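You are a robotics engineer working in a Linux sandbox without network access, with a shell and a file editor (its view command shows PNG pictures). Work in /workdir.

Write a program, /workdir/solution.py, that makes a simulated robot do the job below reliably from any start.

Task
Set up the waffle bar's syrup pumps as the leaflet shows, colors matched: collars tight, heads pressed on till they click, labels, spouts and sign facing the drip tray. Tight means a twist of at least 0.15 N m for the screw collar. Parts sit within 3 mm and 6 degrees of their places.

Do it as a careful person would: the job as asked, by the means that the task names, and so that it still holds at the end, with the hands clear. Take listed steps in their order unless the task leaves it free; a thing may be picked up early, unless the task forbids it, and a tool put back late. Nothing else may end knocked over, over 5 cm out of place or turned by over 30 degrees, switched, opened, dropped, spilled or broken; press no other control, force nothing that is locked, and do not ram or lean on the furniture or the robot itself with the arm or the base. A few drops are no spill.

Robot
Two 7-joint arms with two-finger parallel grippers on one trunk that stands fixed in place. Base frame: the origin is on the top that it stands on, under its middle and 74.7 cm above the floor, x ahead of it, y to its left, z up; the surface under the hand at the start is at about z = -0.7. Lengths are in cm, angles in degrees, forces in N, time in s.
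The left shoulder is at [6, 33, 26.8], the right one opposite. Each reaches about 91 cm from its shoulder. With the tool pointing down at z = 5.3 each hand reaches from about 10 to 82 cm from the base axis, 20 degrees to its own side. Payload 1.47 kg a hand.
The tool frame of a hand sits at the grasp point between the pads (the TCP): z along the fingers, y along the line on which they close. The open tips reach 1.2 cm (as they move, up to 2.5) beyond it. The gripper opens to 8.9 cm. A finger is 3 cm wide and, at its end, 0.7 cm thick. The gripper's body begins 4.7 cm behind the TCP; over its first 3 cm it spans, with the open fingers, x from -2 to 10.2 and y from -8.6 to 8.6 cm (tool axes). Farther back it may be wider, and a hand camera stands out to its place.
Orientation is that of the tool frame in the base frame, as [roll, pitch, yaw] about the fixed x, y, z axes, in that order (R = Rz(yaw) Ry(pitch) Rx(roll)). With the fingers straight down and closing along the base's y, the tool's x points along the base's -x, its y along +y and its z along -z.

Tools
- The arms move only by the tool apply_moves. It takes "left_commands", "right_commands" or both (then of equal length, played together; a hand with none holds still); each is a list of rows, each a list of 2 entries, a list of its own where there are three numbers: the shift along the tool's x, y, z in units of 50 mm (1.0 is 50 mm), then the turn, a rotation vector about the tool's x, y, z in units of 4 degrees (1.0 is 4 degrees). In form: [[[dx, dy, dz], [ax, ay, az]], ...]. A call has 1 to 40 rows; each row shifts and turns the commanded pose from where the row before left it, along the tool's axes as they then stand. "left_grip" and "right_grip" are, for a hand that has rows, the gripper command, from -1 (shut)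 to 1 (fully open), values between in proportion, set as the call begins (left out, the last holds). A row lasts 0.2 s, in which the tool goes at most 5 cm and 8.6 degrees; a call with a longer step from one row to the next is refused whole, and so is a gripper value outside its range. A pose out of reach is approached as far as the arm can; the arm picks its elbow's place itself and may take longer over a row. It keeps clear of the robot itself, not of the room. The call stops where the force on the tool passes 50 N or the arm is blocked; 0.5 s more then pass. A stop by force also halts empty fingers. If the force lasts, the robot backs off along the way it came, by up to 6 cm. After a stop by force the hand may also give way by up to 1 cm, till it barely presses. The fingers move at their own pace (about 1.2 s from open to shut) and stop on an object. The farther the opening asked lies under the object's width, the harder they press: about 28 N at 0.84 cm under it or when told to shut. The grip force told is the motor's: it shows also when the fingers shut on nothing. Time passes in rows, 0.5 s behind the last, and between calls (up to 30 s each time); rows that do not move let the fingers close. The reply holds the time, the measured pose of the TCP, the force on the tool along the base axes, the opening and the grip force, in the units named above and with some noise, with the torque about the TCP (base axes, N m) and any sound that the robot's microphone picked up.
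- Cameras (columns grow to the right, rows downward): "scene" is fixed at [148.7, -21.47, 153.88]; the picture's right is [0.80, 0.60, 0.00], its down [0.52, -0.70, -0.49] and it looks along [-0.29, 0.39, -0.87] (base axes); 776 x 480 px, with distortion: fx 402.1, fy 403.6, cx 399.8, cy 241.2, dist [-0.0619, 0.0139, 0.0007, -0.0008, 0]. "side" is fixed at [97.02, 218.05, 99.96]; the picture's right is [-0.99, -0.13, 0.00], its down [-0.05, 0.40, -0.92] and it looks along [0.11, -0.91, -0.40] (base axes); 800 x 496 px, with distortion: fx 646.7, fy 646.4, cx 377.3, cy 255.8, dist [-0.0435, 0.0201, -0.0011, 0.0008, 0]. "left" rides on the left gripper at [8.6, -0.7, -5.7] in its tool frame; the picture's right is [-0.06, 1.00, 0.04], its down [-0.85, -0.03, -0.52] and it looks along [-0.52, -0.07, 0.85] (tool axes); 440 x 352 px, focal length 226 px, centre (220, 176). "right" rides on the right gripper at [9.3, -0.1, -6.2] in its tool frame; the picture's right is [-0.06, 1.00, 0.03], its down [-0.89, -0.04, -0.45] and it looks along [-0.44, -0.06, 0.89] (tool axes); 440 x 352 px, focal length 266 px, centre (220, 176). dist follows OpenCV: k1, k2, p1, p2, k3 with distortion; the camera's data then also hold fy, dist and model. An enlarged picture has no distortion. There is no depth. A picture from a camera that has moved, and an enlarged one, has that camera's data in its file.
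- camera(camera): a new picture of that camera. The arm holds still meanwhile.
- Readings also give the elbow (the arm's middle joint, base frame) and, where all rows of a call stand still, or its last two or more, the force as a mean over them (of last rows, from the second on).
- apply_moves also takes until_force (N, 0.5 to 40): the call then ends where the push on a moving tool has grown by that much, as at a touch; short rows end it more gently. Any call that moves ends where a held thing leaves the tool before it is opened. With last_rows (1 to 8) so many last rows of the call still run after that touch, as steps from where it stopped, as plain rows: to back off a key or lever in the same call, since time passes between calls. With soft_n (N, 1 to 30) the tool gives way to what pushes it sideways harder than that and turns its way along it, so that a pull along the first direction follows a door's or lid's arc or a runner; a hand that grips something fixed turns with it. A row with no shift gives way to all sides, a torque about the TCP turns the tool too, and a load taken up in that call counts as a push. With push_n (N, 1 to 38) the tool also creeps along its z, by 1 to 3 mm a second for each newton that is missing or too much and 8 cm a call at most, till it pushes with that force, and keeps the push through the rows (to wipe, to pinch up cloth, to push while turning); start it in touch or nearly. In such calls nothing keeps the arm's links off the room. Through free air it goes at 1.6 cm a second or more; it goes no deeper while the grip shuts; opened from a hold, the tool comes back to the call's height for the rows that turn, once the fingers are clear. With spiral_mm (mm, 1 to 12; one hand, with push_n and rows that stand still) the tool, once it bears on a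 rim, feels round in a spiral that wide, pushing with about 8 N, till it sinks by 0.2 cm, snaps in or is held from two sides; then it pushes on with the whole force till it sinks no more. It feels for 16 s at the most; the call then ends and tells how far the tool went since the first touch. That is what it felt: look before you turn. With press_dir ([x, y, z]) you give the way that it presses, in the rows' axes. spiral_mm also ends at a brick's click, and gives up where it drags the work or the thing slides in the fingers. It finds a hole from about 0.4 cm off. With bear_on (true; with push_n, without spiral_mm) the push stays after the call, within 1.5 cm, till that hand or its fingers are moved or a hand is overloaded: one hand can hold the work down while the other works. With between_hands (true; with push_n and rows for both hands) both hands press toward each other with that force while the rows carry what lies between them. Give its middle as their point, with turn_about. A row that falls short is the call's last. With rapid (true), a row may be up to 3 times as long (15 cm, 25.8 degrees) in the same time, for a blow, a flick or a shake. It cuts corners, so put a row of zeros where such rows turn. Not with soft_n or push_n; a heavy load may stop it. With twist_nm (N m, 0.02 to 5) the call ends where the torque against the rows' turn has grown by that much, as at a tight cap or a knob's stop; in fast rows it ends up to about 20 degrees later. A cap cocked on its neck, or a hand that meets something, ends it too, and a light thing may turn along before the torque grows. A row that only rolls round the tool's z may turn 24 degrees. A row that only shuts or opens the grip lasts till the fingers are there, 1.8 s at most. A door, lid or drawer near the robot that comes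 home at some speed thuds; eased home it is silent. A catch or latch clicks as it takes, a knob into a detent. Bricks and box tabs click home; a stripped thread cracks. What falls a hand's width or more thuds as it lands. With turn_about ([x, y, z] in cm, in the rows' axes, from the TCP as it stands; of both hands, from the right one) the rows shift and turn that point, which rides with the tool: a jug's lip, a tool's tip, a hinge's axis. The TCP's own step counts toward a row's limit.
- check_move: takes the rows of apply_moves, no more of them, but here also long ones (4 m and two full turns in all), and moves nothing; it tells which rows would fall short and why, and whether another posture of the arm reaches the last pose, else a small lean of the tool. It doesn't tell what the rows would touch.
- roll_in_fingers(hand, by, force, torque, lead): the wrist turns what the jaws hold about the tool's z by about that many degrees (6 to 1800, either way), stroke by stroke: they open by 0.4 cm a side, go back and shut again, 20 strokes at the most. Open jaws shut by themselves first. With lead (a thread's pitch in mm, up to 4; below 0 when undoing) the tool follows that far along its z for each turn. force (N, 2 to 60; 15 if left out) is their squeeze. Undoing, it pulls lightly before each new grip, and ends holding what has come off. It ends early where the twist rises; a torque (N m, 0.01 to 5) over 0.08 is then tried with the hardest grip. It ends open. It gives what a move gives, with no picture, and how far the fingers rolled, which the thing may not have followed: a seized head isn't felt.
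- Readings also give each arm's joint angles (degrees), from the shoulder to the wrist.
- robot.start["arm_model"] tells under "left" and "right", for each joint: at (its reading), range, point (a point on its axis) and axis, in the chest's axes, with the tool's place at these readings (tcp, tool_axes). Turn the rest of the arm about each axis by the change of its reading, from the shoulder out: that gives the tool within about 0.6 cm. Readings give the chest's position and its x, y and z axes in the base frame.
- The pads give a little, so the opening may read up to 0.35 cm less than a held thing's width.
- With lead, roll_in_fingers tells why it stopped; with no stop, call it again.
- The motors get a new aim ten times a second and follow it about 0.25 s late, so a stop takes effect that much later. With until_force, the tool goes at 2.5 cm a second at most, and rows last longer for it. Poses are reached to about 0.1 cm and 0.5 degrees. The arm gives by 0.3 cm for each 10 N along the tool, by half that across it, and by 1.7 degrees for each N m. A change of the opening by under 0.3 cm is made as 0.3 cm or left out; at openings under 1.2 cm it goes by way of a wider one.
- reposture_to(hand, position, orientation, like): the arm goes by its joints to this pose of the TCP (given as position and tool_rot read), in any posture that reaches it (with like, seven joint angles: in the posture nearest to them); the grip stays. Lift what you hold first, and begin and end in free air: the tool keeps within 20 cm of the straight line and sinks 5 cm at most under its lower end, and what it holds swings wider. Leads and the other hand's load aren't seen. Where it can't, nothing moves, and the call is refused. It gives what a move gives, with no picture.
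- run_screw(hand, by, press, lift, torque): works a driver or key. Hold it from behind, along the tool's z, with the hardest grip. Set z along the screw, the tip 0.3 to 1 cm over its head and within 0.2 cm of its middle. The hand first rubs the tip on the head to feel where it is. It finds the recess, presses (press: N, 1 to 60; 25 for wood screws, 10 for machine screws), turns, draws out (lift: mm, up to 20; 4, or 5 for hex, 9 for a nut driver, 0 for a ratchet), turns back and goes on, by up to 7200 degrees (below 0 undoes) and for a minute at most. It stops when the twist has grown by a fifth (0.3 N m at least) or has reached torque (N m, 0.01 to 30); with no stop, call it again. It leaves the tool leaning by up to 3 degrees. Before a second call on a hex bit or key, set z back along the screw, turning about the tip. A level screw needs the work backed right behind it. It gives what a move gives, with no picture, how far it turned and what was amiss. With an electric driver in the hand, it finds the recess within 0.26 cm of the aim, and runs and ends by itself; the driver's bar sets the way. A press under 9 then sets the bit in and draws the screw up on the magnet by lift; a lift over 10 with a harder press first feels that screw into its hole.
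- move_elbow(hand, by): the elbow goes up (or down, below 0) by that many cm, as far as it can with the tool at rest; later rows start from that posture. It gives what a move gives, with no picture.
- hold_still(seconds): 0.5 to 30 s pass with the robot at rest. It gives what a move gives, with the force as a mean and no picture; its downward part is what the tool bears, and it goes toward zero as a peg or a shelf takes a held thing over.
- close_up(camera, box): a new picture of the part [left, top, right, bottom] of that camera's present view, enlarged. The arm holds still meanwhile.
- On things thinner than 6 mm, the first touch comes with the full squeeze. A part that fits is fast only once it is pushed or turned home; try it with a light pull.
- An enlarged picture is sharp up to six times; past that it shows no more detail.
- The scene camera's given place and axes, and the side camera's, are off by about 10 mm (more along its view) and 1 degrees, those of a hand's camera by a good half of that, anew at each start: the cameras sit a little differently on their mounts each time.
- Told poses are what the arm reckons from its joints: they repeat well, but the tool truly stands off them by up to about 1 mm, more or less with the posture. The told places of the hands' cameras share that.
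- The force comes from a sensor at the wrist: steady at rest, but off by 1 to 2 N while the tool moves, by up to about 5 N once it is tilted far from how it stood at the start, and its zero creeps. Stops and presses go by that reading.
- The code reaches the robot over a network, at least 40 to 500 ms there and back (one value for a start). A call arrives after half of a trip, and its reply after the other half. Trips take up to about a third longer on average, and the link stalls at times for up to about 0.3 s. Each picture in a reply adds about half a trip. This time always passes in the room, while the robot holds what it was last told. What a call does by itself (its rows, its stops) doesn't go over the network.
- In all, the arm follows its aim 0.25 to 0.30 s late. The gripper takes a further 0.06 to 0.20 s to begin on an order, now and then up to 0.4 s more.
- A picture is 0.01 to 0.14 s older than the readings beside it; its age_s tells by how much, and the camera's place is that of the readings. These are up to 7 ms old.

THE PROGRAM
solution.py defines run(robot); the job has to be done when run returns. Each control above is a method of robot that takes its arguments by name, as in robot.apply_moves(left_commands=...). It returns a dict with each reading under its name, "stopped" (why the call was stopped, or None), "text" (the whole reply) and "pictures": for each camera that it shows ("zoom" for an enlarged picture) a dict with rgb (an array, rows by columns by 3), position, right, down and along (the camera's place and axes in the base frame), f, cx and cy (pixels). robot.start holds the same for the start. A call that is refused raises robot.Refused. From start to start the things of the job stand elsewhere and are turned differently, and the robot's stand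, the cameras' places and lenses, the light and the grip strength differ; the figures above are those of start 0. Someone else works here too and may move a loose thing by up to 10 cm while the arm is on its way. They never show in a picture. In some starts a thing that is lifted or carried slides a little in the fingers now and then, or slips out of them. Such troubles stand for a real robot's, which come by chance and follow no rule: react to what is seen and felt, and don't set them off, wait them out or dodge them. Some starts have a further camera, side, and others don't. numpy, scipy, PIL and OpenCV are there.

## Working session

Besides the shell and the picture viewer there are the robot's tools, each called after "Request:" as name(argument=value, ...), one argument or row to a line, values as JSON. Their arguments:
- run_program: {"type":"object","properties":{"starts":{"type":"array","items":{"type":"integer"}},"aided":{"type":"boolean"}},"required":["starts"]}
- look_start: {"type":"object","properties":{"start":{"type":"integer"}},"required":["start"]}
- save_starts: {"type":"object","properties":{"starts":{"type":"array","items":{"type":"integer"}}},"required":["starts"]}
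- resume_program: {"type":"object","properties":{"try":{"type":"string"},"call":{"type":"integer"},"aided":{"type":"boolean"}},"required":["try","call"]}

Start 0 reads:
t: 0.0
left_position: [39.57, 23.99, 30.99]
left_tool_rot: [179.9, -0.1, -180.0]
left_force: [0.0, 0.0, 0.0]
left_moment: [0.0, 0.0, 0.0]
left_gripper_width: 8.88
left_gripper_force: 0.1
left_joint angles: [48.5, -29.2, -26.3, 127.6, -12.7, 79.3, -152.5]
left_elbow: [0.99, 42.2, 54.72]
right_position: [52.12, -7.82, 27.06]
right_tool_rot: [-180.0, 0.1, 179.9]
right_force: [0.0, 0.0, 0.0]
right_moment: [0.0, 0.0, 0.0]
right_gripper_width: 8.88
right_gripper_force: 0.0
right_joint angles: [4.9, 10.4, 26.1, 98.4, -4.8, 72.3, -147.9]
right_elbow: [15.7, -29.9, 54.8]
chest position: [-0.0, 0.01, 26.82]
chest axes: [[1.0, 0.0003, 0.0], [-0.0003, 1.0, 0.0], [0.0, 0.0, 1.0]]
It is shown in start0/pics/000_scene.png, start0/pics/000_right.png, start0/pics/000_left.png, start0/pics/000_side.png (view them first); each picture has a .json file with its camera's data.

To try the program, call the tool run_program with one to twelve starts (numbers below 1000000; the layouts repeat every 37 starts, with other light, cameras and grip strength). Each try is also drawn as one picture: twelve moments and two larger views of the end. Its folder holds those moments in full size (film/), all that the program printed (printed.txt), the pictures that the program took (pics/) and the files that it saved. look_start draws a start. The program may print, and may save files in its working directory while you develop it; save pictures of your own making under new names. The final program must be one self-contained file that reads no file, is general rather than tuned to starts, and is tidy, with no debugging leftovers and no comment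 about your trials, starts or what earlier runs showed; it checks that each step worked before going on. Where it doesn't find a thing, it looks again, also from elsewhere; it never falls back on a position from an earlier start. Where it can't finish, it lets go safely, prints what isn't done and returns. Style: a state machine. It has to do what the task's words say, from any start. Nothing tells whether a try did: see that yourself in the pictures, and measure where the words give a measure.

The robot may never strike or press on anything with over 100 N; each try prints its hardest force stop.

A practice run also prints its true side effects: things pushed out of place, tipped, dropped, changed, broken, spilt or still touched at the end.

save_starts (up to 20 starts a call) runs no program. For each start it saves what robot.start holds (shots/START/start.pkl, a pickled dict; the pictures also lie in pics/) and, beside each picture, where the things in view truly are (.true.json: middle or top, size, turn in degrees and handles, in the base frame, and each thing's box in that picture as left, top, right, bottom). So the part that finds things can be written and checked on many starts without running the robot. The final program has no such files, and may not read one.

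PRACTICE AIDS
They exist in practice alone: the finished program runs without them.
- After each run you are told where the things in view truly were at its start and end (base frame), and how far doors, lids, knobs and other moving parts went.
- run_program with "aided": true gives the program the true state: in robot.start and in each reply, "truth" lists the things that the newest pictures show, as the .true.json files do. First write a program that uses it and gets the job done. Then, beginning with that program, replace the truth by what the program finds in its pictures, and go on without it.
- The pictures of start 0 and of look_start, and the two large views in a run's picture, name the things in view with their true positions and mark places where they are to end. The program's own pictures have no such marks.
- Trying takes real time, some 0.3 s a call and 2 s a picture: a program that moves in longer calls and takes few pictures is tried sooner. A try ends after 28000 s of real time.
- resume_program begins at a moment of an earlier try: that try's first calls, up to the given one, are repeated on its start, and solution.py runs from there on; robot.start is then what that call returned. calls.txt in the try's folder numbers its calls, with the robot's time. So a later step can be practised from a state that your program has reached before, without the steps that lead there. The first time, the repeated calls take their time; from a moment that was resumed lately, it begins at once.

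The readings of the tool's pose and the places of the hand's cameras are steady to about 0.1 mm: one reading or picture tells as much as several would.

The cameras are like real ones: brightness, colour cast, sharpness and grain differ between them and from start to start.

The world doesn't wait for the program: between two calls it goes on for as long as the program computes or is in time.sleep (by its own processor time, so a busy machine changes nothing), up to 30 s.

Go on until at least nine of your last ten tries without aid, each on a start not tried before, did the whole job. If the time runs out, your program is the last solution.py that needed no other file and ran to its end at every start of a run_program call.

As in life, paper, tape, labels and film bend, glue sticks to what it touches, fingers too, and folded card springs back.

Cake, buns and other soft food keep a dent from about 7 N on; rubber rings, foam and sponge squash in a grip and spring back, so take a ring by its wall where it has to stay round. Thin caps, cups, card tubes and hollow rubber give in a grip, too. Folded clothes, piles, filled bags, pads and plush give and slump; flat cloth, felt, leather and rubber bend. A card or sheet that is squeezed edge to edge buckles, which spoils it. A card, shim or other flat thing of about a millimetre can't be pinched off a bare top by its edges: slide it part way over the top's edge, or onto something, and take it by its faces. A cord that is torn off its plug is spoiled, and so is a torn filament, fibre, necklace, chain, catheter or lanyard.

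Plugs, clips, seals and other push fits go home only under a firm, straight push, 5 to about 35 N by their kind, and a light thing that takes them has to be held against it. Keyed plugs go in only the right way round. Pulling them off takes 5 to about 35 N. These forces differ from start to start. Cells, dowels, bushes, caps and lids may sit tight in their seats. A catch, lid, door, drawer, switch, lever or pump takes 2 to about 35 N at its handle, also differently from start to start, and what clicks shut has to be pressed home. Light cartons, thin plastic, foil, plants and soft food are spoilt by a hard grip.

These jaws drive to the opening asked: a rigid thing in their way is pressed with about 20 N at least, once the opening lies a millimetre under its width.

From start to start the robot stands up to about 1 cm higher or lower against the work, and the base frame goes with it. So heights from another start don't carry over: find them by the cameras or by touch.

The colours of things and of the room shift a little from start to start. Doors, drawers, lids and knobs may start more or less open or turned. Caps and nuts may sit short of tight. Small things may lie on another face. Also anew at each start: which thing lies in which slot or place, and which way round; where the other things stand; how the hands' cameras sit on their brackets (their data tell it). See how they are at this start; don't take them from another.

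```bash
cd /workdir && ls -laR . | head -60 && for f in start0/pics/*.json; do echo $f; cat $f; echo; done; nproc; free -g; python3 -c "import numpy, scipy, cv2, PIL; print(numpy.__version__, scipy.__version__, cv2.__version__, PIL.__version__)"; python3 --version
```

```text
.:
total 16
drwxr-xr-x  4 agent agent 4096 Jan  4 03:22 .
drwxr-xr-x 22 root  root  4096 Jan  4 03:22 ..
drwxr-xr-x  2 agent agent 4096 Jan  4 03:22 pics
drwxr-xr-x  3 agent agent 4096 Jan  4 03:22 start0

./pics:
total 8
drwxr-xr-x 2 agent agent 4096 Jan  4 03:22 .
drwxr-xr-x 4 agent agent 4096 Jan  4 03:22 ..

./start0:
total 12
drwxr-xr-x 3 agent agent 4096 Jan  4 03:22 .
drwxr-xr-x 4 agent agent 4096 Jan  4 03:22 ..
drwxr-xr-x 2 agent agent 4096 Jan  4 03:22 pics

./start0/pics:
total 1860
drwxr-xr-x 2 agent agent   4096 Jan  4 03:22 .
drwxr-xr-x 3 agent agent   4096 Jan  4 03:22 ..
-rw-r--r-- 1 agent agent    196 Jan  1  1970 000_left.json
-rw-r--r-- 1 agent agent 243236 Jan  1  1970 000_left.png
-rw-r--r-- 1 agent agent    195 Jan  1  1970 000_right.json
-rw-r--r-- 1 agent agent 263494 Jan  1  1970 000_right.png
-rw-r--r-- 1 agent agent    275 Jan  1  1970 000_scene.json
-rw-r--r-- 1 agent agent 706117 Jan  1  1970 000_scene.png
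-rw-r--r-- 1 agent agent    276 Jan  1  1970 000_side.json
-rw-r--r-- 1 agent agent 658476 Jan  1  1970 000_side.png
start0/pics/000_left.json
{"position": [31.04, 23.41, 36.73], "right": [0.0589, 0.9975, -0.0399], "down": [0.8544, -0.0297, 0.5187], "along": [0.5162, -0.0647, -0.854], "f": 226.0, "cx": 220.0, "cy": 176.0, "age_s": 0.029}
start0/pics/000_right.json
{"position": [42.89, -7.83, 33.22], "right": [0.065, 0.9975, -0.0302], "down": [0.8927, -0.0446, 0.4484], "along": [0.4459, -0.056, -0.8933], "f": 265.8, "cx": 220.0, "cy": 176.0, "age_s": 0.044}
start0/pics/000_scene.json
{"position": [148.7, -21.47, 153.88], "right": [0.8019, 0.5975, 0.0], "down": [0.5225, -0.7011, -0.4852], "along": [-0.2899, 0.3891, -0.8744], "f": 402.1, "cx": 399.8, "cy": 241.2, "fy": 403.6, "dist": [-0.0619, 0.0139, 0.0007, -0.0008, 0], "model": "radial", "age_s": 0.082}
start0/pics/000_side.json
{"position": [97.02, 218.05, 99.96], "right": [-0.9921, -0.1251, 0.0], "down": [-0.0501, 0.3977, -0.9161], "along": [0.1146, -0.9089, -0.4009], "f": 646.7, "cx": 377.3, "cy": 255.8, "fy": 646.4, "dist": [-0.0435, 0.0201, -0.0011, 0.0008, 0], "model": "radial", "age_s": 0.091}
2
               total        used        free      shared  buff/cache   available
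Mem:               3           0           3           0           0           3
Swap:              0           0           0
2.3.5 1.16.1 4.12.0 12.3.0
Python 3.13.15
```

View /workdir/start0/pics/000_scene.png

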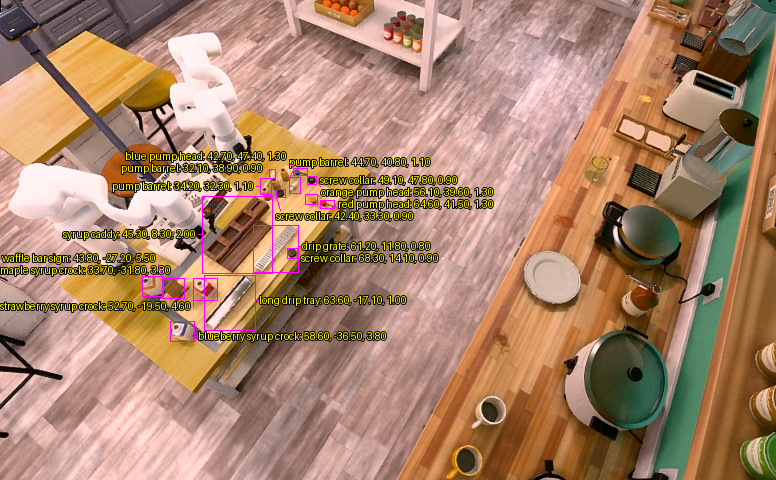

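View /workdir/start0/pics/000_right.png

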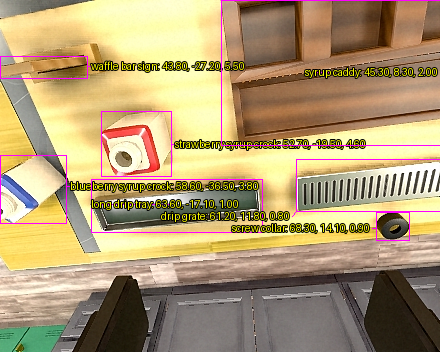

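View /workdir/start0/pics/000_left.png

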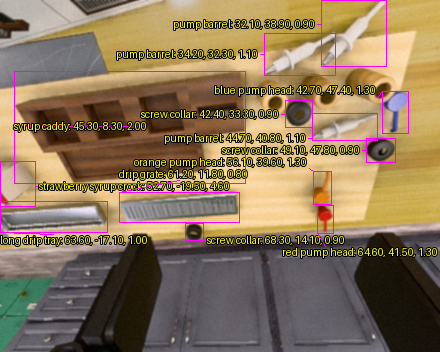

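View /workdir/start0/pics/000_side.png

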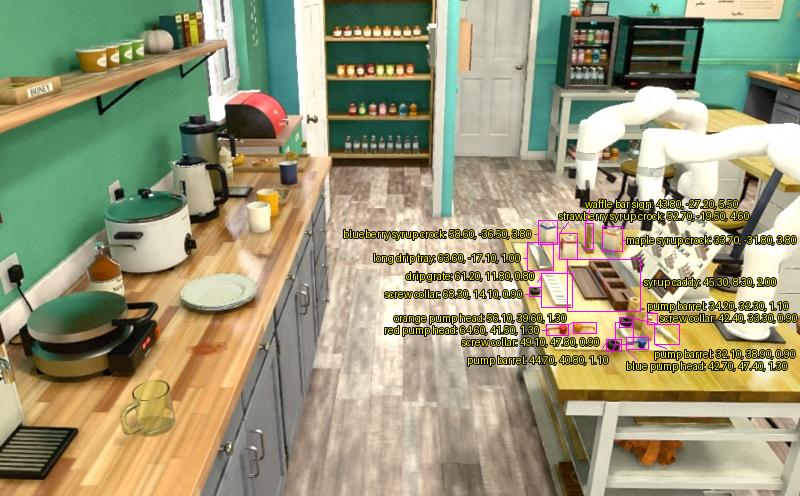

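Request:
save_starts(
  starts=[0,1,2,3,4,5,6,7,8,9,10,11,12,13,14,15,16,17,18,19],
)

```text
shots/0: start.pkl, pics/000_scene.true.json, pics/000_right.true.json, pics/000_left.true.json, pics/000_side.true.json
shots/1: start.pkl, pics/000_scene.true.json, pics/000_right.true.json, pics/000_left.true.json, pics/000_side.true.json
shots/2: start.pkl, pics/000_scene.true.json, pics/000_right.true.json, pics/000_left.true.json, pics/000_side.true.json
shots/3: start.pkl, pics/000_scene.true.json, pics/000_right.true.json, pics/000_left.true.json, pics/000_side.true.json
shots/4: start.pkl, pics/000_scene.true.json, pics/000_right.true.json, pics/000_left.true.json, pics/000_side.true.json
shots/5: start.pkl, pics/000_scene.true.json, pics/000_right.true.json, pics/000_left.true.json, pics/000_side.true.json
shots/6: start.pkl, pics/000_scene.true.json, pics/000_right.true.json, pics/000_left.true.json, pics/000_side.true.json
shots/7: start.pkl, pics/000_scene.true.json, pics/000_right.true.json, pics/000_left.true.json, pics/000_side.true.json
shots/8: start.pkl, pics/000_scene.true.json, pics/000_right.true.json, pics/000_left.true.json, pics/000_side.true.json
shots/9: start.pkl, pics/000_scene.true.json, pics/000_right.true.json, pics/000_left.true.json, pics/000_side.true.json
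shots/10: start.pkl, pics/000_scene.true.json, pics/000_right.true.json, pics/000_left.true.json, pics/000_side.true.json
shots/11: start.pkl, pics/000_scene.true.json, pics/000_right.true.json, pics/000_left.true.json, pics/000_side.true.json
shots/12: start.pkl, pics/000_scene.true.json, pics/000_right.true.json, pics/000_left.true.json, pics/000_side.true.json
shots/13: start.pkl, pics/000_scene.true.json, pics/000_right.true.json, pics/000_left.true.json, pics/000_side.true.json
shots/14: start.pkl, pics/000_scene.true.json, pics/000_right.true.json, pics/000_left.true.json, pics/000_side.true.json
shots/15: start.pkl, pics/000_scene.true.json, pics/000_right.true.json, pics/000_left.true.json, pics/000_side.true.json
shots/16: start.pkl, pics/000_scene.true.json, pics/000_right.true.json, pics/000_left.true.json, pics/000_side.true.json
shots/17: start.pkl, pics/000_scene.true.json, pics/000_right.true.json, pics/000_left.true.json, pics/000_side.true.json
shots/18: start.pkl, pics/000_scene.true.json, pics/000_right.true.json, pics/000_left.true.json, pics/000_side.true.json
shots/19: start.pkl, pics/000_scene.true.json, pics/000_right.true.json, pics/000_left.true.json, pics/000_side.true.json
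```

```bash
cd /workdir && ls -R shots | head -40; cat shots/0/pics/*scene*.true.json
```

```text
shots:
0
1
10
11
12
13
14
15
16
17
18
19
2
3
4
5
6
7
8
9

shots/0:
pics
start.pkl

shots/0/pics:
000_left.json
000_left.png
000_left.true.json
000_right.json
000_right.png
000_right.true.json
000_scene.json
000_scene.png
000_scene.true.json
000_side.json
000_side.png
000_side.true.json

{"time_s": 0.0, "things": [{"name": "maple syrup crock", "centre": [33.7, -31.8, 3.8], "size": [5.4, 5.4, 9.0], "yaw": -36.0, "tilt": 0, "foot_top_z": [-0.7, 8.3], "box": [142, 276, 163, 296]}, {"name": "blueberry syrup crock", "centre": [58.6, -36.5, 3.8], "size": [5.4, 5.4, 9.0], "yaw": -59.0, "tilt": 0, "foot_top_z": [-0.7, 8.3], "box": [170, 321, 194, 341]}, {"name": "strawberry syrup crock", "centre": [52.7, -19.5, 4.6], "size": [5.4, 5.4, 9.0], "yaw": 95.0, "tilt": 0, "foot_top_z": [0.1, 9.1], "box": [193, 278, 217, 300]}, {"name": "pump barrel", "centre": [32.1, 38.9, 0.9], "size": [2.7, 2.7, 10.2], "yaw": 45.0, "tilt": 74, "foot_top_z": [-2.0, 3.8], "box": [269, 169, 275, 178]}, {"name": "pump barrel", "centre": [34.2, 32.3, 1.1], "size": [2.7, 2.7, 10.2], "yaw": 25.0, "tilt": 80, "foot_top_z": [-1.3, 3.5], "box": [260, 178, 271, 194]}, {"name": "pump barrel", "centre": [44.7, 40.8, 1.1], "size": [2.7, 2.7, 10.2], "yaw": 18.0, "tilt": 81, "foot_top_z": [-1.2, 3.5], "box": [289, 177, 300, 193]}, {"name": "long drip tray", "centre": [63.6, -17.1, 1.0], "size": [24.0, 5.4, 1.8], "yaw": 95.0, "tilt": 0, "foot_top_z": [0.1, 1.9], "box": [204, 275, 255, 330]}, {"name": "drip grate", "centre": [61.2, 11.8, 0.8], "size": [24.0, 5.4, 1.4], "yaw": 95.0, "tilt": 0, "foot_top_z": [0.1, 1.5], "box": [253, 225, 298, 272]}, {"name": "waffle bar sign", "centre": [43.8, -27.2, 5.5], "size": [5.6, 0.8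, 10.0], "yaw": -85.0, "tilt": 0, "foot_top_z": [0.5, 10.5], "box": [162, 278, 184, 298]}, {"name": "screw collar", "centre": [68.3, 14.1, 0.9], "size": [3.8, 3.8, 1.6], "yaw": 134.0, "tilt": 0, "foot_top_z": [0.1, 1.7], "box": [287, 248, 297, 258]}, {"name": "screw collar", "centre": [42.4, 33.3, 0.9], "size": [3.8, 3.8, 1.6], "yaw": 91.0, "tilt": 0, "foot_top_z": [0.1, 1.7], "box": [276, 189, 285, 197]}, {"name": "screw collar", "centre": [49.1, 47.8, 0.9], "size": [3.8, 3.8, 1.6], "yaw": 50.0, "tilt": 0, "foot_top_z": [0.1, 1.7], "box": [307, 176, 316, 184]}, {"name": "orange pump head", "centre": [56.1, 39.6, 1.3], "size": [2.8, 6.8, 2.5], "yaw": -94.0, "tilt": 0, "foot_top_z": [0.1, 2.6], "box": [305, 194, 317, 204]}, {"name": "blue pump head", "centre": [42.7, 47.4, 1.3], "size": [2.8, 6.8, 2.5], "yaw": 109.0, "tilt": 0, "foot_top_z": [0.1, 2.6], "box": [293, 168, 307, 175]}, {"name": "red pump head", "centre": [64.6, 41.5, 1.3], "size": [2.8, 6.8, 2.5], "yaw": 103.0, "tilt": 0, "foot_top_z": [0.1, 2.6], "box": [320, 200, 334, 208]}, {"name": "syrup caddy", "centre": [45.3, 8.3, 2.0], "size": [33.5, 15.7, 3.8], "yaw": 95.0, "tilt": 0, "foot_top_z": [0.1, 3.9], "box": [202, 196, 272, 273]}]}
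```

Request:
save_starts(
  starts=[20,21,22,23,24,25,26,27,28,29,30,31,32,33,34,35,36],
)

```text
shots/20: start.pkl, pics/000_scene.true.json, pics/000_right.true.json, pics/000_left.true.json, pics/000_side.true.json
shots/21: start.pkl, pics/000_scene.true.json, pics/000_right.true.json, pics/000_left.true.json, pics/000_side.true.json
shots/22: start.pkl, pics/000_scene.true.json, pics/000_right.true.json, pics/000_left.true.json, pics/000_side.true.json
shots/23: start.pkl, pics/000_scene.true.json, pics/000_right.true.json, pics/000_left.true.json, pics/000_side.true.json
shots/24: start.pkl, pics/000_scene.true.json, pics/000_right.true.json, pics/000_left.true.json, pics/000_side.true.json
shots/25: start.pkl, pics/000_scene.true.json, pics/000_right.true.json, pics/000_left.true.json, pics/000_side.true.json
shots/26: start.pkl, pics/000_scene.true.json, pics/000_right.true.json, pics/000_left.true.json, pics/000_side.true.json
shots/27: start.pkl, pics/000_scene.true.json, pics/000_right.true.json, pics/000_left.true.json, pics/000_side.true.json
shots/28: start.pkl, pics/000_scene.true.json, pics/000_right.true.json, pics/000_left.true.json, pics/000_side.true.json
shots/29: start.pkl, pics/000_scene.true.json, pics/000_right.true.json, pics/000_left.true.json, pics/000_side.true.json
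shots/30: start.pkl, pics/000_scene.true.json, pics/000_right.true.json, pics/000_left.true.json, pics/000_side.true.json
shots/31: start.pkl, pics/000_scene.true.json, pics/000_right.true.json, pics/000_left.true.json, pics/000_side.true.json
shots/32: start.pkl, pics/000_scene.true.json, pics/000_right.true.json, pics/000_left.true.json, pics/000_side.true.json
shots/33: start.pkl, pics/000_scene.true.json, pics/000_right.true.json, pics/000_left.true.json, pics/000_side.true.json
shots/34: start.pkl, pics/000_scene.true.json, pics/000_right.true.json, pics/000_left.true.json, pics/000_side.true.json
shots/35: start.pkl, pics/000_scene.true.json, pics/000_right.true.json, pics/000_left.true.json, pics/000_side.true.json
shots/36: start.pkl, pics/000_scene.true.json, pics/000_right.true.json, pics/000_left.true.json, pics/000_side.true.json
```

```bash
cd /workdir && python3 -c "
import pickle, pprint
d=pickle.load(open('shots/0/start.pkl','rb'))
for k,v in d.items():
    if k=='pictures':
        for c,p in v.items(): print(c,{a:(b.shape if a=='rgb' else b) for a,b in p.items()})
    else: print(k, v)
"
python3 - <<'E'
import json,glob
for s in range(20):
    T={}
    for f in glob.glob(f'/workdir/shots/{s}/pics/*.true.json'):
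        for t in json.load(open(f))['things']:
            T[(t['name'],tuple(t['centre']))]=t
    print('---',s,len(T))
    if s<6:
      for k in sorted(T):
        t=T[k]; print('  ',{a:b for a,b in t.items() if a!='box'})
E
```

```text
stopped None
text t: 0.0
left_position: [39.57, 23.99, 30.99]
left_tool_rot: [179.9, -0.1, -180.0]
left_force: [0.0, 0.0, 0.0]
left_moment: [0.0, 0.0, 0.0]
left_gripper_width: 8.88
left_gripper_force: 0.1
left_joint angles: [48.5, -29.2, -26.3, 127.6, -12.7, 79.3, -152.5]
left_elbow: [0.99, 42.2, 54.72]
right_position: [52.12, -7.82, 27.06]
right_tool_rot: [-180.0, 0.1, 179.9]
right_force: [0.0, 0.0, 0.0]
right_moment: [0.0, 0.0, 0.0]
right_gripper_width: 8.88
right_gripper_force: 0.0
right_joint angles: [4.9, 10.4, 26.1, 98.4, -4.8, 72.3, -147.9]
right_elbow: [15.7, -29.9, 54.8]
chest position: [-0.0, 0.01, 26.82]
chest axes: [[1.0, 0.0003, 0.0], [-0.0003, 1.0, 0.0], [0.0, 0.0, 1.0]]
t 0.0
left_position [39.57, 23.99, 30.99]
left_tool_rot [179.9, -0.1, -180.0]
left_force [0.0, 0.0, 0.0]
left_moment [0.0, 0.0, 0.0]
left_gripper_width 8.88
left_gripper_force 0.1
left_joint angles [48.5, -29.2, -26.3, 127.6, -12.7, 79.3, -152.5]
left_elbow [0.99, 42.2, 54.72]
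right_position [52.12, -7.82, 27.06]
right_tool_rot [-180.0, 0.1, 179.9]
right_force [0.0, 0.0, 0.0]
right_moment [0.0, 0.0, 0.0]
right_gripper_width 8.88
right_gripper_force 0.0
right_joint angles [4.9, 10.4, 26.1, 98.4, -4.8, 72.3, -147.9]
right_elbow [15.7, -29.9, 54.8]
chest position [-0.0, 0.01, 26.82]
chest axes [[1.0, 0.0003, 0.0], [-0.0003, 1.0, 0.0], [0.0, 0.0, 1.0]]
scene {'position': array([148.7 , -21.47, 153.88]), 'right': array([0.8019, 0.5975, 0.    ]), 'down': array([ 0.5225, -0.7011, -0.4852]), 'along': array([-0.2899,  0.3891, -0.8744]), 'f': 402.1, 'cx': 399.8, 'cy': 241.2, 'fy': 403.6, 'dist': array([-0.0619,  0.0139,  0.0007, -0.0008,  0.    ]), 'model': 'radial', 'age_s': 0.082, 'rgb': (480, 776, 3)}
right {'position': array([42.89, -7.83, 33.22]), 'right': array([ 0.065 ,  0.9975, -0.0302]), 'down': array([ 0.8927, -0.0446,  0.4484]), 'along': array([ 0.4459, -0.056 , -0.8933]), 'f': 265.8, 'cx': 220.0, 'cy': 176.0, 'age_s': 0.044, 'rgb': (352, 440, 3)}
left {'position': array([31.04, 23.41, 36.73]), 'right': array([ 0.0589,  0.9975, -0.0399]), 'down': array([ 0.8544, -0.0297,  0.5187]), 'along': array([ 0.5162, -0.0647, -0.854 ]), 'f': 226.0, 'cx': 220.0, 'cy': 176.0, 'age_s': 0.029, 'rgb': (352, 440, 3)}
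side {'position': array([ 97.02, 218.05,  99.96]), 'right': array([-0.9921, -0.1251,  0.    ]), 'down': array([-0.0501,  0.3977, -0.9161]), 'along': array([ 0.1146, -0.9089, -0.4009]), 'f': 646.7, 'cx': 377.3, 'cy': 255.8, 'fy': 646.4, 'dist': array([-0.0435,  0.0201, -0.0011,  0.0008,  0.    ]), 'model': 'radial', 'age_s': 0.091, 'rgb': (496, 800, 3)}
arm_model {'left': {'at': [48.47, -29.18, -26.31, 127.64, -12.75, 79.31, -152.49], 'range': [[-175.0, 175.0], [-116.0, 118.0], [-175.0, 175.0], [-3.0, 181.0], [-175.0, 175.0], [-95.0, 178.0], [-175.0, 175.0]], 'point': [[6.0, 33.0, 0.0], [6.0, 33.0, 0.0], [-3.47, 43.7, 25.58], [0.99, 42.16, 27.88], [32.87, 27.46, 28.9], [32.87, 27.46, 28.9], [39.6, 23.96, 19.19]], 'axis': [[0.0, 0.0, -1.0], [0.7486, 0.663, 0.0], [0.3233, -0.365, -0.8731], [0.4146, 0.884, -0.2161], [-0.871, 0.4542, 0.187], [0.4625, 0.8866, 0.0007], [0.0011, -0.0013, 1.0]], 'slides': [False, False, False, False, False, False, False], 'tcp': [39.58, 23.98, 4.21], 'tool_axes': [[-1.0, 0.0007, 0.0011], [0.0007, 1.0, 0.0013], [-0.0011, 0.0013, -1.0]]}, 'right': {'at': [4.87, 10.35, 26.08, 98.42, -4.78, 72.28, -147.88], 'range': [[-175.0, 175.0], [-116.0, 118.0], [-175.0, 175.0], [-3.0, 181.0], [-175.0, 175.0], [-95.0, 178.0], [-175.0, 175.0]], 'point': [[6.0, -33.0, 0.0], [6.0, -33.0, 0.0], [11.25, -32.55, 28.83], [15.67, -29.86, 27.98], [45.67, -11.86, 24.94], [45.67, -11.86, 24.94], [52.12, -7.82, 15.25]], 'axis': [[0.0, 0.0, 1.0], [-0.0848, 0.9964, 0.0], [0.179, 0.0152, 0.9837], [-0.5071, 0.8582, 0.079], [0.8078, 0.5053, -0.3036], [-0.5304, 0.8477, -0.0004], [0.0009, 0.0001, -1.0]], 'slides': [False, False, False, False, False, False, False], 'tcp': [52.13, -7.82, 0.27], 'tool_axes': [[-1.0, 0.0016, -0.0009], [0.0016, 1.0, 0.0001], [0.0009, 0.0001, -1.0]]}}
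--- 0 16
   {'name': 'blue pump head', 'centre': [42.7, 47.4, 1.3], 'size': [2.8, 6.8, 2.5], 'yaw': 109.0, 'tilt': 0, 'foot_top_z': [0.1, 2.6]}
   {'name': 'blueberry syrup crock', 'centre': [58.6, -36.5, 3.8], 'size': [5.4, 5.4, 9.0], 'yaw': -59.0, 'tilt': 0, 'foot_top_z': [-0.7, 8.3]}
   {'name': 'drip grate', 'centre': [61.2, 11.8, 0.8], 'size': [24.0, 5.4, 1.4], 'yaw': 95.0, 'tilt': 0, 'foot_top_z': [0.1, 1.5]}
   {'name': 'long drip tray', 'centre': [63.6, -17.1, 1.0], 'size': [24.0, 5.4, 1.8], 'yaw': 95.0, 'tilt': 0, 'foot_top_z': [0.1, 1.9]}
   {'name': 'maple syrup crock', 'centre': [33.7, -31.8, 3.8], 'size': [5.4, 5.4, 9.0], 'yaw': -36.0, 'tilt': 0, 'foot_top_z': [-0.7, 8.3]}
   {'name': 'orange pump head', 'centre': [56.1, 39.6, 1.3], 'size': [2.8, 6.8, 2.5], 'yaw': -94.0, 'tilt': 0, 'foot_top_z': [0.1, 2.6]}
   {'name': 'pump barrel', 'centre': [32.1, 38.9, 0.9], 'size': [2.7, 2.7, 10.2], 'yaw': 45.0, 'tilt': 74, 'foot_top_z': [-2.0, 3.8]}
   {'name': 'pump barrel', 'centre': [34.2, 32.3, 1.1], 'size': [2.7, 2.7, 10.2], 'yaw': 25.0, 'tilt': 80, 'foot_top_z': [-1.3, 3.5]}
   {'name': 'pump barrel', 'centre': [44.7, 40.8, 1.1], 'size': [2.7, 2.7, 10.2], 'yaw': 18.0, 'tilt': 81, 'foot_top_z': [-1.2, 3.5]}
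   {'name': 'red pump head', 'centre': [64.6, 41.5, 1.3], 'size': [2.8, 6.8, 2.5], 'yaw': 103.0, 'tilt': 0, 'foot_top_z': [0.1, 2.6]}
   {'name': 'screw collar', 'centre': [42.4, 33.3, 0.9], 'size': [3.8, 3.8, 1.6], 'yaw': 91.0, 'tilt': 0, 'foot_top_z': [0.1, 1.7]}
   {'name': 'screw collar', 'centre': [49.1, 47.8, 0.9], 'size': [3.8, 3.8, 1.6], 'yaw': 50.0, 'tilt': 0, 'foot_top_z': [0.1, 1.7]}
   {'name': 'screw collar', 'centre': [68.3, 14.1, 0.9], 'size': [3.8, 3.8, 1.6], 'yaw': 134.0, 'tilt': 0, 'foot_top_z': [0.1, 1.7]}
   {'name': 'strawberry syrup crock', 'centre': [52.7, -19.5, 4.6], 'size': [5.4, 5.4, 9.0], 'yaw': 95.0, 'tilt': 0, 'foot_top_z': [0.1, 9.1]}
   {'name': 'syrup caddy', 'centre': [45.3, 8.3, 2.0], 'size': [33.5, 15.7, 3.8], 'yaw': 95.0, 'tilt': 0, 'foot_top_z': [0.1, 3.9]}
   {'name': 'waffle bar sign', 'centre': [43.8, -27.2, 5.5], 'size': [5.6, 0.8, 10.0], 'yaw': -85.0, 'tilt': 0, 'foot_top_z': [0.5, 10.5]}
--- 1 16
   {'name': 'blue pump head', 'centre': [66.6, 40.5, 0.3], 'size': [2.8, 6.8, 2.5], 'yaw': -88.0, 'tilt': 0, 'foot_top_z': [-0.9, 1.6]}
   {'name': 'blueberry syrup crock', 'centre': [60.3, -49.7, 3.6], 'size': [5.4, 5.4, 9.0], 'yaw': 115.0, 'tilt': 0, 'foot_top_z': [-0.9, 8.1]}
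   {'name': 'drip grate', 'centre': [60.1, -1.4, 0.6], 'size': [24.0, 5.4, 1.4], 'yaw': 84.0, 'tilt': 0, 'foot_top_z': [-0.1, 1.3]}
   {'name': 'long drip tray', 'centre': [57.1, -30.2, 0.8], 'size': [24.0, 5.4, 1.8], 'yaw': 84.0, 'tilt': 0, 'foot_top_z': [-0.1, 1.7]}
   {'name': 'maple syrup crock', 'centre': [25.6, -30.8, 3.6], 'size': [5.4, 5.4, 9.0], 'yaw': -7.0, 'tilt': 0, 'foot_top_z': [-0.9, 8.1]}
   {'name': 'orange pump head', 'centre': [62.1, 21.7, 1.1], 'size': [2.8, 6.8, 2.5], 'yaw': 2.0, 'tilt': 0, 'foot_top_z': [-0.1, 2.4]}
   {'name': 'pump barrel', 'centre': [36.7, 30.3, 0.7], 'size': [2.7, 2.7, 10.2], 'yaw': 21.0, 'tilt': 74, 'foot_top_z': [-2.1, 3.6]}
   {'name': 'pump barrel', 'centre': [41.4, 40.2, 0.2], 'size': [2.7, 2.7, 10.2], 'yaw': 97.0, 'tilt': 81, 'foot_top_z': [-2.4, 2.7]}
   {'name': 'pump barrel', 'centre': [44.2, 27.6, 5.0], 'size': [2.7, 2.7, 10.2], 'yaw': -23.0, 'tilt': 0, 'foot_top_z': [-0.1, 10.1]}
   {'name': 'red pump head', 'centre': [64.9, -4.2, 1.1], 'size': [2.8, 6.8, 2.5], 'yaw': -17.0, 'tilt': 0, 'foot_top_z': [-0.1, 2.4]}
   {'name': 'screw collar', 'centre': [50.3, 20.5, 0.7], 'size': [3.8, 3.8, 1.6], 'yaw': 58.0, 'tilt': 0, 'foot_top_z': [-0.1, 1.5]}
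   {'name': 'screw collar', 'centre': [54.6, 40.2, -0.1], 'size': [3.8, 3.8, 1.6], 'yaw': -178.0, 'tilt': 0, 'foot_top_z': [-0.9, 0.7]}
   {'name': 'screw collar', 'centre': [58.6, 28.9, 0.7], 'size': [3.8, 3.8, 1.6], 'yaw': 89.0, 'tilt': 0, 'foot_top_z': [-0.1, 1.5]}
   {'name': 'strawberry syrup crock', 'centre': [30.9, -44.5, 4.1], 'size': [5.4, 5.4, 9.0], 'yaw': -162.0, 'tilt': 10, 'foot_top_z': [-1.0, 9.2]}
   {'name': 'syrup caddy', 'centre': [43.9, -1.9, 1.8], 'size': [33.5, 15.7, 3.8], 'yaw': 84.0, 'tilt': 0, 'foot_top_z': [-0.1, 3.7]}
   {'name': 'waffle bar sign', 'centre': [35.8, -36.5, 5.3], 'size': [5.6, 0.8, 10.0], 'yaw': -96.0, 'tilt': 0, 'foot_top_z': [0.3, 10.3]}
--- 2 16
   {'name': 'blue pump head', 'centre': [34.2, 52.2, 1.6], 'size': [2.8, 6.8, 2.5], 'yaw': -147.0, 'tilt': 0, 'foot_top_z': [0.4, 2.9]}
   {'name': 'blueberry syrup crock', 'centre': [29.1, -27.7, 4.1], 'size': [5.4, 5.4, 9.0], 'yaw': 21.0, 'tilt': 0, 'foot_top_z': [-0.4, 8.6]}
   {'name': 'drip grate', 'centre': [59.7, 14.1, 1.1], 'size': [24.0, 5.4, 1.4], 'yaw': 92.0, 'tilt': 0, 'foot_top_z': [0.4, 1.8]}
   {'name': 'long drip tray', 'centre': [60.7, -14.9, 1.3], 'size': [24.0, 5.4, 1.8], 'yaw': 92.0, 'tilt': 0, 'foot_top_z': [0.4, 2.2]}
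   {'name': 'maple syrup crock', 'centre': [35.9, -11.2, 4.9], 'size': [5.4, 5.4, 9.0], 'yaw': 106.0, 'tilt': 0, 'foot_top_z': [0.4, 9.4]}
   {'name': 'orange pump head', 'centre': [57.8, 42.3, 1.6], 'size': [2.8, 6.8, 2.5], 'yaw': -113.0, 'tilt': 0, 'foot_top_z': [0.4, 2.9]}
   {'name': 'pump barrel', 'centre': [40.8, 44.7, 1.5], 'size': [2.7, 2.7, 10.2], 'yaw': 165.0, 'tilt': 81, 'foot_top_z': [-0.9, 3.8]}
   {'name': 'pump barrel', 'centre': [43.8, 56.9, 0.7], 'size': [2.7, 2.7, 10.2], 'yaw': 54.0, 'tilt': 81, 'foot_top_z': [-1.7, 3.0]}
   {'name': 'pump barrel', 'centre': [68.4, 38.6, 0.9], 'size': [2.7, 2.7, 10.2], 'yaw': -89.0, 'tilt': 65, 'foot_top_z': [-2.8, 4.7]}
   {'name': 'red pump head', 'centre': [57.8, 33.7, 1.6], 'size': [2.8, 6.8, 2.5], 'yaw': 67.0, 'tilt': 0, 'foot_top_z': [0.4, 2.9]}
   {'name': 'screw collar', 'centre': [35.4, 36.3, 1.2], 'size': [3.8, 3.8, 1.6], 'yaw': 132.0, 'tilt': 0, 'foot_top_z': [0.4, 2.0]}
   {'name': 'screw collar', 'centre': [43.5, 37.5, 1.2], 'size': [3.8, 3.8, 1.6], 'yaw': -149.0, 'tilt': 0, 'foot_top_z': [0.4, 2.0]}
   {'name': 'screw collar', 'centre': [65.3, 30.7, 1.2], 'size': [3.8, 3.8, 1.6], 'yaw': -117.0, 'tilt': 0, 'foot_top_z': [0.4, 2.0]}
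   {'name': 'strawberry syrup crock', 'centre': [46.6, -33.5, 4.1], 'size': [5.4, 5.4, 9.0], 'yaw': -90.0, 'tilt': 0, 'foot_top_z': [-0.4, 8.6]}
   {'name': 'syrup caddy', 'centre': [43.6, 11.3, 2.3], 'size': [33.5, 15.7, 3.8], 'yaw': 92.0, 'tilt': 0, 'foot_top_z': [0.4, 4.2]}
   {'name': 'waffle bar sign', 'centre': [40.4, -24.0, 5.8], 'size': [5.6, 0.8, 10.0], 'yaw': 92.0, 'tilt': 0, 'foot_top_z': [0.8, 10.8]}
--- 3 16
   {'name': 'blue pump head', 'centre': [53.2, 36.6, 2.0], 'size': [2.8, 6.8, 2.5], 'yaw': 93.0, 'tilt': 0, 'foot_top_z': [0.7, 3.2]}
   {'name': 'blueberry syrup crock', 'centre': [34.1, -27.0, 5.2], 'size': [5.4, 5.4, 9.0], 'yaw': -57.0, 'tilt': 0, 'foot_top_z': [0.7, 9.7]}
   {'name': 'drip grate', 'centre': [57.3, -0.8, 1.4], 'size': [24.0, 5.4, 1.4], 'yaw': 88.0, 'tilt': 0, 'foot_top_z': [0.7, 2.1]}
   {'name': 'long drip tray', 'centre': [56.2, -29.8, 1.6], 'size': [24.0, 5.4, 1.8], 'yaw': 88.0, 'tilt': 0, 'foot_top_z': [0.7, 2.5]}
   {'name': 'maple syrup crock', 'centre': [24.5, -27.1, 4.4], 'size': [5.4, 5.4, 9.0], 'yaw': -164.0, 'tilt': 0, 'foot_top_z': [-0.1, 8.9]}
   {'name': 'orange pump head', 'centre': [54.6, 26.3, 2.0], 'size': [2.8, 6.8, 2.5], 'yaw': -111.0, 'tilt': 0, 'foot_top_z': [0.7, 3.2]}
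   {'name': 'pump barrel', 'centre': [33.6, 18.8, 1.8], 'size': [2.7, 2.7, 10.2], 'yaw': 162.0, 'tilt': 81, 'foot_top_z': [-0.5, 4.1]}
   {'name': 'pump barrel', 'centre': [42.0, 35.6, 1.8], 'size': [2.7, 2.7, 10.2], 'yaw': 44.0, 'tilt': 80, 'foot_top_z': [-0.7, 4.2]}
   {'name': 'pump barrel', 'centre': [53.6, 20.7, 1.8], 'size': [2.7, 2.7, 10.2], 'yaw': -80.0, 'tilt': 81, 'foot_top_z': [-0.5, 4.1]}
   {'name': 'red pump head', 'centre': [65.2, 19.4, 2.0], 'size': [2.8, 6.8, 2.5], 'yaw': 90.0, 'tilt': 0, 'foot_top_z': [0.7, 3.2]}
   {'name': 'screw collar', 'centre': [33.4, 31.0, 1.5], 'size': [3.8, 3.8, 1.6], 'yaw': -72.0, 'tilt': 0, 'foot_top_z': [0.7, 2.3]}
   {'name': 'screw collar', 'centre': [49.2, 25.0, 1.5], 'size': [3.8, 3.8, 1.6], 'yaw': -51.0, 'tilt': 0, 'foot_top_z': [0.7, 2.3]}
   {'name': 'screw collar', 'centre': [61.3, 37.5, 1.4], 'size': [3.8, 3.8, 1.6], 'yaw': 98.0, 'tilt': 23, 'foot_top_z': [-0.2, 3.0]}
   {'name': 'strawberry syrup crock', 'centre': [45.2, -30.9, 5.2], 'size': [5.4, 5.4, 9.0], 'yaw': 88.0, 'tilt': 0, 'foot_top_z': [0.7, 9.7]}
   {'name': 'syrup caddy', 'centre': [41.0, -2.5, 2.6], 'size': [33.5, 15.7, 3.8], 'yaw': 88.0, 'tilt': 0, 'foot_top_z': [0.7, 4.5]}
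   {'name': 'waffle bar sign', 'centre': [35.4, -37.6, 6.1], 'size': [5.6, 0.8, 10.0], 'yaw': 86.0, 'tilt': 0, 'foot_top_z': [1.1, 11.1]}
--- 4 16
   {'name': 'blue pump head', 'centre': [53.3, 37.8, 1.4], 'size': [2.8, 6.8, 2.5], 'yaw': -30.0, 'tilt': 0, 'foot_top_z': [0.2, 2.7]}
   {'name': 'blueberry syrup crock', 'centre': [28.8, -23.6, 3.9], 'size': [5.4, 5.4, 9.0], 'yaw': -105.0, 'tilt': 0, 'foot_top_z': [-0.6, 8.4]}
   {'name': 'drip grate', 'centre': [63.4, 4.4, 0.9], 'size': [24.0, 5.4, 1.4], 'yaw': 84.0, 'tilt': 0, 'foot_top_z': [0.2, 1.6]}
   {'name': 'long drip tray', 'centre': [60.4, -24.4, 1.1], 'size': [24.0, 5.4, 1.8], 'yaw': 84.0, 'tilt': 0, 'foot_top_z': [0.2, 2.0]}
   {'name': 'maple syrup crock', 'centre': [30.3, -36.2, 4.3], 'size': [5.4, 5.4, 9.0], 'yaw': -106.0, 'tilt': 12, 'foot_top_z': [-0.7, 9.3]}
   {'name': 'orange pump head', 'centre': [60.0, 22.9, 1.4], 'size': [2.8, 6.8, 2.5], 'yaw': -93.0, 'tilt': 0, 'foot_top_z': [0.2, 2.7]}
   {'name': 'pump barrel', 'centre': [32.7, 27.0, 0.5], 'size': [2.7, 2.7, 10.2], 'yaw': 78.0, 'tilt': 81, 'foot_top_z': [-2.2, 3.2]}
   {'name': 'pump barrel', 'centre': [60.6, 35.6, 1.3], 'size': [2.7, 2.7, 10.2], 'yaw': -97.0, 'tilt': 81, 'foot_top_z': [-1.1, 3.6]}
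   {'name': 'pump barrel', 'centre': [66.2, 31.9, 1.3], 'size': [2.7, 2.7, 10.2], 'yaw': -27.0, 'tilt': 81, 'foot_top_z': [-1.1, 3.6]}
   {'name': 'red pump head', 'centre': [73.1, 27.7, 1.4], 'size': [2.8, 6.8, 2.5], 'yaw': 21.0, 'tilt': 0, 'foot_top_z': [0.2, 2.7]}
   {'name': 'screw collar', 'centre': [42.6, 41.7, 1.0], 'size': [3.8, 3.8, 1.6], 'yaw': -128.0, 'tilt': 0, 'foot_top_z': [0.2, 1.8]}
   {'name': 'screw collar', 'centre': [58.7, 48.0, 0.2], 'size': [3.8, 3.8, 1.6], 'yaw': -150.0, 'tilt': 0, 'foot_top_z': [-0.6, 1.0]}
   {'name': 'screw collar', 'centre': [71.3, 20.1, 1.0], 'size': [3.8, 3.8, 1.6], 'yaw': -157.0, 'tilt': 0, 'foot_top_z': [0.2, 1.8]}
   {'name': 'strawberry syrup crock', 'centre': [39.0, -17.7, 4.7], 'size': [5.4, 5.4, 9.0], 'yaw': -82.0, 'tilt': 0, 'foot_top_z': [0.2, 9.2]}
   {'name': 'syrup caddy', 'centre': [47.1, 3.9, 2.1], 'size': [33.5, 15.7, 3.8], 'yaw': 84.0, 'tilt': 0, 'foot_top_z': [0.2, 4.0]}
   {'name': 'waffle bar sign', 'centre': [39.1, -30.7, 5.6], 'size': [5.6, 0.8, 10.0], 'yaw': -96.0, 'tilt': 0, 'foot_top_z': [0.6, 10.6]}
--- 5 16
   {'name': 'blue pump head', 'centre': [46.8, 44.3, 0.3], 'size': [2.8, 6.8, 2.5], 'yaw': -68.0, 'tilt': 0, 'foot_top_z': [-0.9, 1.6]}
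   {'name': 'blueberry syrup crock', 'centre': [43.6, -45.6, 3.6], 'size': [5.4, 5.4, 9.0], 'yaw': 101.0, 'tilt': 0, 'foot_top_z': [-0.9, 8.1]}
   {'name': 'drip grate', 'centre': [62.1, 2.4, 0.6], 'size': [24.0, 5.4, 1.4], 'yaw': 89.0, 'tilt': 0, 'foot_top_z': [-0.1, 1.3]}
   {'name': 'long drip tray', 'centre': [61.5, -26.6, 0.8], 'size': [24.0, 5.4, 1.8], 'yaw': 89.0, 'tilt': 0, 'foot_top_z': [-0.1, 1.7]}
   {'name': 'maple syrup crock', 'centre': [38.9, -21.0, 4.4], 'size': [5.4, 5.4, 9.0], 'yaw': -9.0, 'tilt': 0, 'foot_top_z': [-0.1, 8.9]}
   {'name': 'orange pump head', 'centre': [56.7, 37.5, 1.1], 'size': [2.8, 6.8, 2.5], 'yaw': -35.0, 'tilt': 0, 'foot_top_z': [-0.1, 2.4]}
   {'name': 'pump barrel', 'centre': [34.7, 29.6, 0.4], 'size': [2.7, 2.7, 10.2], 'yaw': -170.0, 'tilt': 88, 'foot_top_z': [-1.4, 2.1]}
   {'name': 'pump barrel', 'centre': [38.6, 42.6, 0.4], 'size': [2.7, 2.7, 10.2], 'yaw': 150.0, 'tilt': 90, 'foot_top_z': [-1.2, 2.1]}
   {'name': 'pump barrel', 'centre': [62.6, 37.3, 1.0], 'size': [2.7, 2.7, 10.2], 'yaw': -51.0, 'tilt': 81, 'foot_top_z': [-1.4, 3.3]}
   {'name': 'red pump head', 'centre': [61.3, 22.6, 1.1], 'size': [2.8, 6.8, 2.5], 'yaw': 90.0, 'tilt': 0, 'foot_top_z': [-0.1, 2.4]}
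   {'name': 'screw collar', 'centre': [47.0, 23.8, 0.7], 'size': [3.8, 3.8, 1.6], 'yaw': 117.0, 'tilt': 0, 'foot_top_z': [-0.1, 1.5]}
   {'name': 'screw collar', 'centre': [56.9, 45.3, -0.1], 'size': [3.8, 3.8, 1.6], 'yaw': 147.0, 'tilt': 0, 'foot_top_z': [-0.9, 0.7]}
   {'name': 'screw collar', 'centre': [68.4, 0.9, 0.7], 'size': [3.8, 3.8, 1.6], 'yaw': -87.0, 'tilt': 0, 'foot_top_z': [-0.1, 1.5]}
   {'name': 'strawberry syrup crock', 'centre': [32.7, -33.6, 4.0], 'size': [5.4, 5.4, 9.0], 'yaw': -173.0, 'tilt': 12, 'foot_top_z': [-0.9, 9.0]}
   {'name': 'syrup bar leaflet', 'centre': [20.6, -0.5, 12.4], 'size': [42.0, 19.3, 26.5], 'yaw': 82.0, 'tilt': 0, 'foot_top_z': [-0.9, 25.6]}
   {'name': 'waffle bar sign', 'centre': [40.8, -34.6, 5.3], 'size': [5.6, 0.8, 10.0], 'yaw': -91.0, 'tilt': 0, 'foot_top_z': [0.3, 10.3]}
--- 6 16
--- 7 16
--- 8 16
--- 9 16
--- 10 16
--- 11 16
--- 12 16
--- 13 16
--- 14 16
--- 15 16
--- 16 16
--- 17 16
--- 18 16
--- 19 16
```

```bash
cd /workdir && cat > solution.py <<'E'
import numpy as np
def run(robot):
    r = robot.close_up(camera="side", box=[610,190,760,330])
    r = robot.close_up(camera="side", box=[500,200,700,370])
    r = robot.close_up(camera="scene", box=[130,150,350,350])
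    print(r.keys()); print(r['text'])
    print({k:v for k,v in r['pictures']['zoom'].items() if k!='rgb'}, r['pictures']['zoom']['rgb'].shape)
    r = robot.close_up(camera="scene", box=[240,160,340,230])
    r = robot.close_up(camera="scene", box=[130,250,260,350])
    r = robot.close_up(camera="right", box=[80,90,200,190])
    print({k:v for k,v in r['pictures']['zoom'].items() if k!='rgb'}, r['pictures']['zoom']['rgb'].shape)
    r = robot.close_up(camera="left", box=[240,0,440,160])
    r = robot.close_up(camera="left", box=[0,50,260,250])
    r = robot.close_up(camera="left", box=[0,0,440,352])
    print({k:v for k,v in r['pictures']['zoom'].items() if k!='rgb'}, r['pictures']['zoom']['rgb'].shape)
E
```

```text
(no output)
```

Request:
run_program(
  starts=[0],
  aided=true,
)

```text
start 0: the program ran to its end; ended at 1 s after 9 calls; force stops 0; side effects: none; picture: runs/003_start0/film.png
truly, at the start (base frame, cm): maple syrup crock middle [33.7, -31.8, 3.8], turned -36.0 degrees; blueberry syrup crock middle [58.6, -36.5, 3.8], turned -59.0 degrees; strawberry syrup crock middle [52.7, -19.5, 4.6], turned 95.0 degrees; pump barrel middle [32.1, 38.9, 0.9], turned 45.0 degrees; pump barrel middle [34.2, 32.3, 1.1], turned 25.0 degrees; pump barrel middle [44.7, 40.8, 1.1], turned 18.0 degrees; long drip tray middle [63.6, -17.1, 1.0], turned 95.0 degrees; drip grate middle [61.2, 11.8, 0.8], turned 95.0 degrees; waffle bar sign middle [43.8, -27.2, 5.5], turned -85.0 degrees; screw collar middle [68.3, 14.1, 0.9], turned 134.0 degrees; screw collar middle [42.4, 33.3, 0.9], turned 91.0 degrees; screw collar middle [49.1, 47.8, 0.9], turned 50.0 degrees; orange pump head middle [56.1, 39.6, 1.3], turned -94.0 degrees; blue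 pump head middle [42.7, 47.4, 1.3], turned 109.0 degrees; red pump head middle [64.6, 41.5, 1.3], turned 103.0 degrees; syrup caddy middle [45.3, 8.3, 2.0], turned 95.0 degrees
truly, at the end (base frame, cm): maple syrup crock middle [33.7, -31.8, 3.8], turned -36.0 degrees; blueberry syrup crock middle [58.6, -36.5, 3.8], turned -59.0 degrees; strawberry syrup crock middle [52.7, -19.5, 4.6], turned 95.0 degrees; pump barrel middle [32.1, 38.9, 0.9], turned 45.0 degrees; pump barrel middle [34.2, 32.3, 1.1], turned 25.0 degrees; pump barrel middle [44.7, 40.8, 1.1], turned 18.0 degrees; long drip tray middle [63.6, -17.1, 1.0], turned 95.0 degrees; drip grate middle [61.2, 11.8, 0.8], turned 95.0 degrees; waffle bar sign middle [43.8, -27.2, 5.5], turned -85.0 degrees; screw collar middle [68.3, 14.1, 0.9], turned 134.0 degrees; screw collar middle [42.4, 33.3, 0.9], turned 91.0 degrees; screw collar middle [49.1, 47.8, 0.9], turned 50.0 degrees; orange pump head middle [56.1, 39.6, 1.3], turned -94.0 degrees; blue pump head middle [42.7, 47.4, 1.3], turned 109.0 degrees; red pump head middle [64.6, 41.5, 1.3], turned 103.0 degrees; syrup caddy middle [45.3, 8.3, 2.0], turned 95.0 degrees
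dict_keys(['stopped', 'text', '2.35 times; it has an f, cx and cy of its own', 'truth', 'pictures'])
2.35 times; it has an f, cx and cy of its own
{'position': array([148.7 , -21.47, 153.88]), 'right': array([0.8019, 0.5975, 0.    ]), 'down': array([ 0.5225, -0.7011, -0.4852]), 'along': array([-0.2899,  0.3891, -0.8744]), 'f': 943.3, 'cx': 771.7, 'cy': 219.5, 'age_s': 0.061} (481, 776, 3)
{'position': array([42.89, -7.84, 33.22]), 'right': array([ 0.0654,  0.9974, -0.0302]), 'down': array([ 0.8928, -0.0448,  0.4483]), 'along': array([ 0.4458, -0.0562, -0.8933]), 'f': 935.5, 'cx': 501.6, 'cy': 302.7, 'age_s': 0.033} (352, 440, 3)
{'position': array([31.04, 23.4 , 36.73]), 'right': array([ 0.0591,  0.9975, -0.0399]), 'down': array([ 0.8544, -0.0299,  0.5187]), 'along': array([ 0.5162, -0.0648, -0.854 ]), 'f': 226.0, 'cx': 220.0, 'cy': 176.0, 'age_s': 0.028} (352, 440, 3)
```

```bash
cd /workdir && ls -R runs/003_start0; cat runs/003_start0/calls.txt
```

```text
runs/003_start0:
calls.txt
film
film.png
pics
printed.txt
solution.py

runs/003_start0/film:
00_0s.png
01_0s.png
02_0s.png
03_0s.png
04_0s.png
05_0s.png
06_1s.png
07_1s.png
08_1s.png
09_1s.png
10_1s.png
11_1s.png

runs/003_start0/pics:
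000_left.json
000_left.png
000_right.json
000_right.png
000_scene.json
000_scene.png
000_side.json
000_side.png
001_zoom.json
001_zoom.png
002_zoom.json
002_zoom.png
003_zoom.json
003_zoom.png
004_zoom.json
004_zoom.png
005_zoom.json
005_zoom.png
006_zoom.json
006_zoom.png
007_zoom.json
007_zoom.png
008_zoom.json
008_zoom.png
009_zoom.json
009_zoom.png
1 0.1 s close_up
2 0.2 s close_up
3 0.4 s close_up
4 0.5 s close_up
5 0.7 s close_up
6 0.8 s close_up
7 0.9 s close_up
8 1.1 s close_up
9 1.2 s close_up
```

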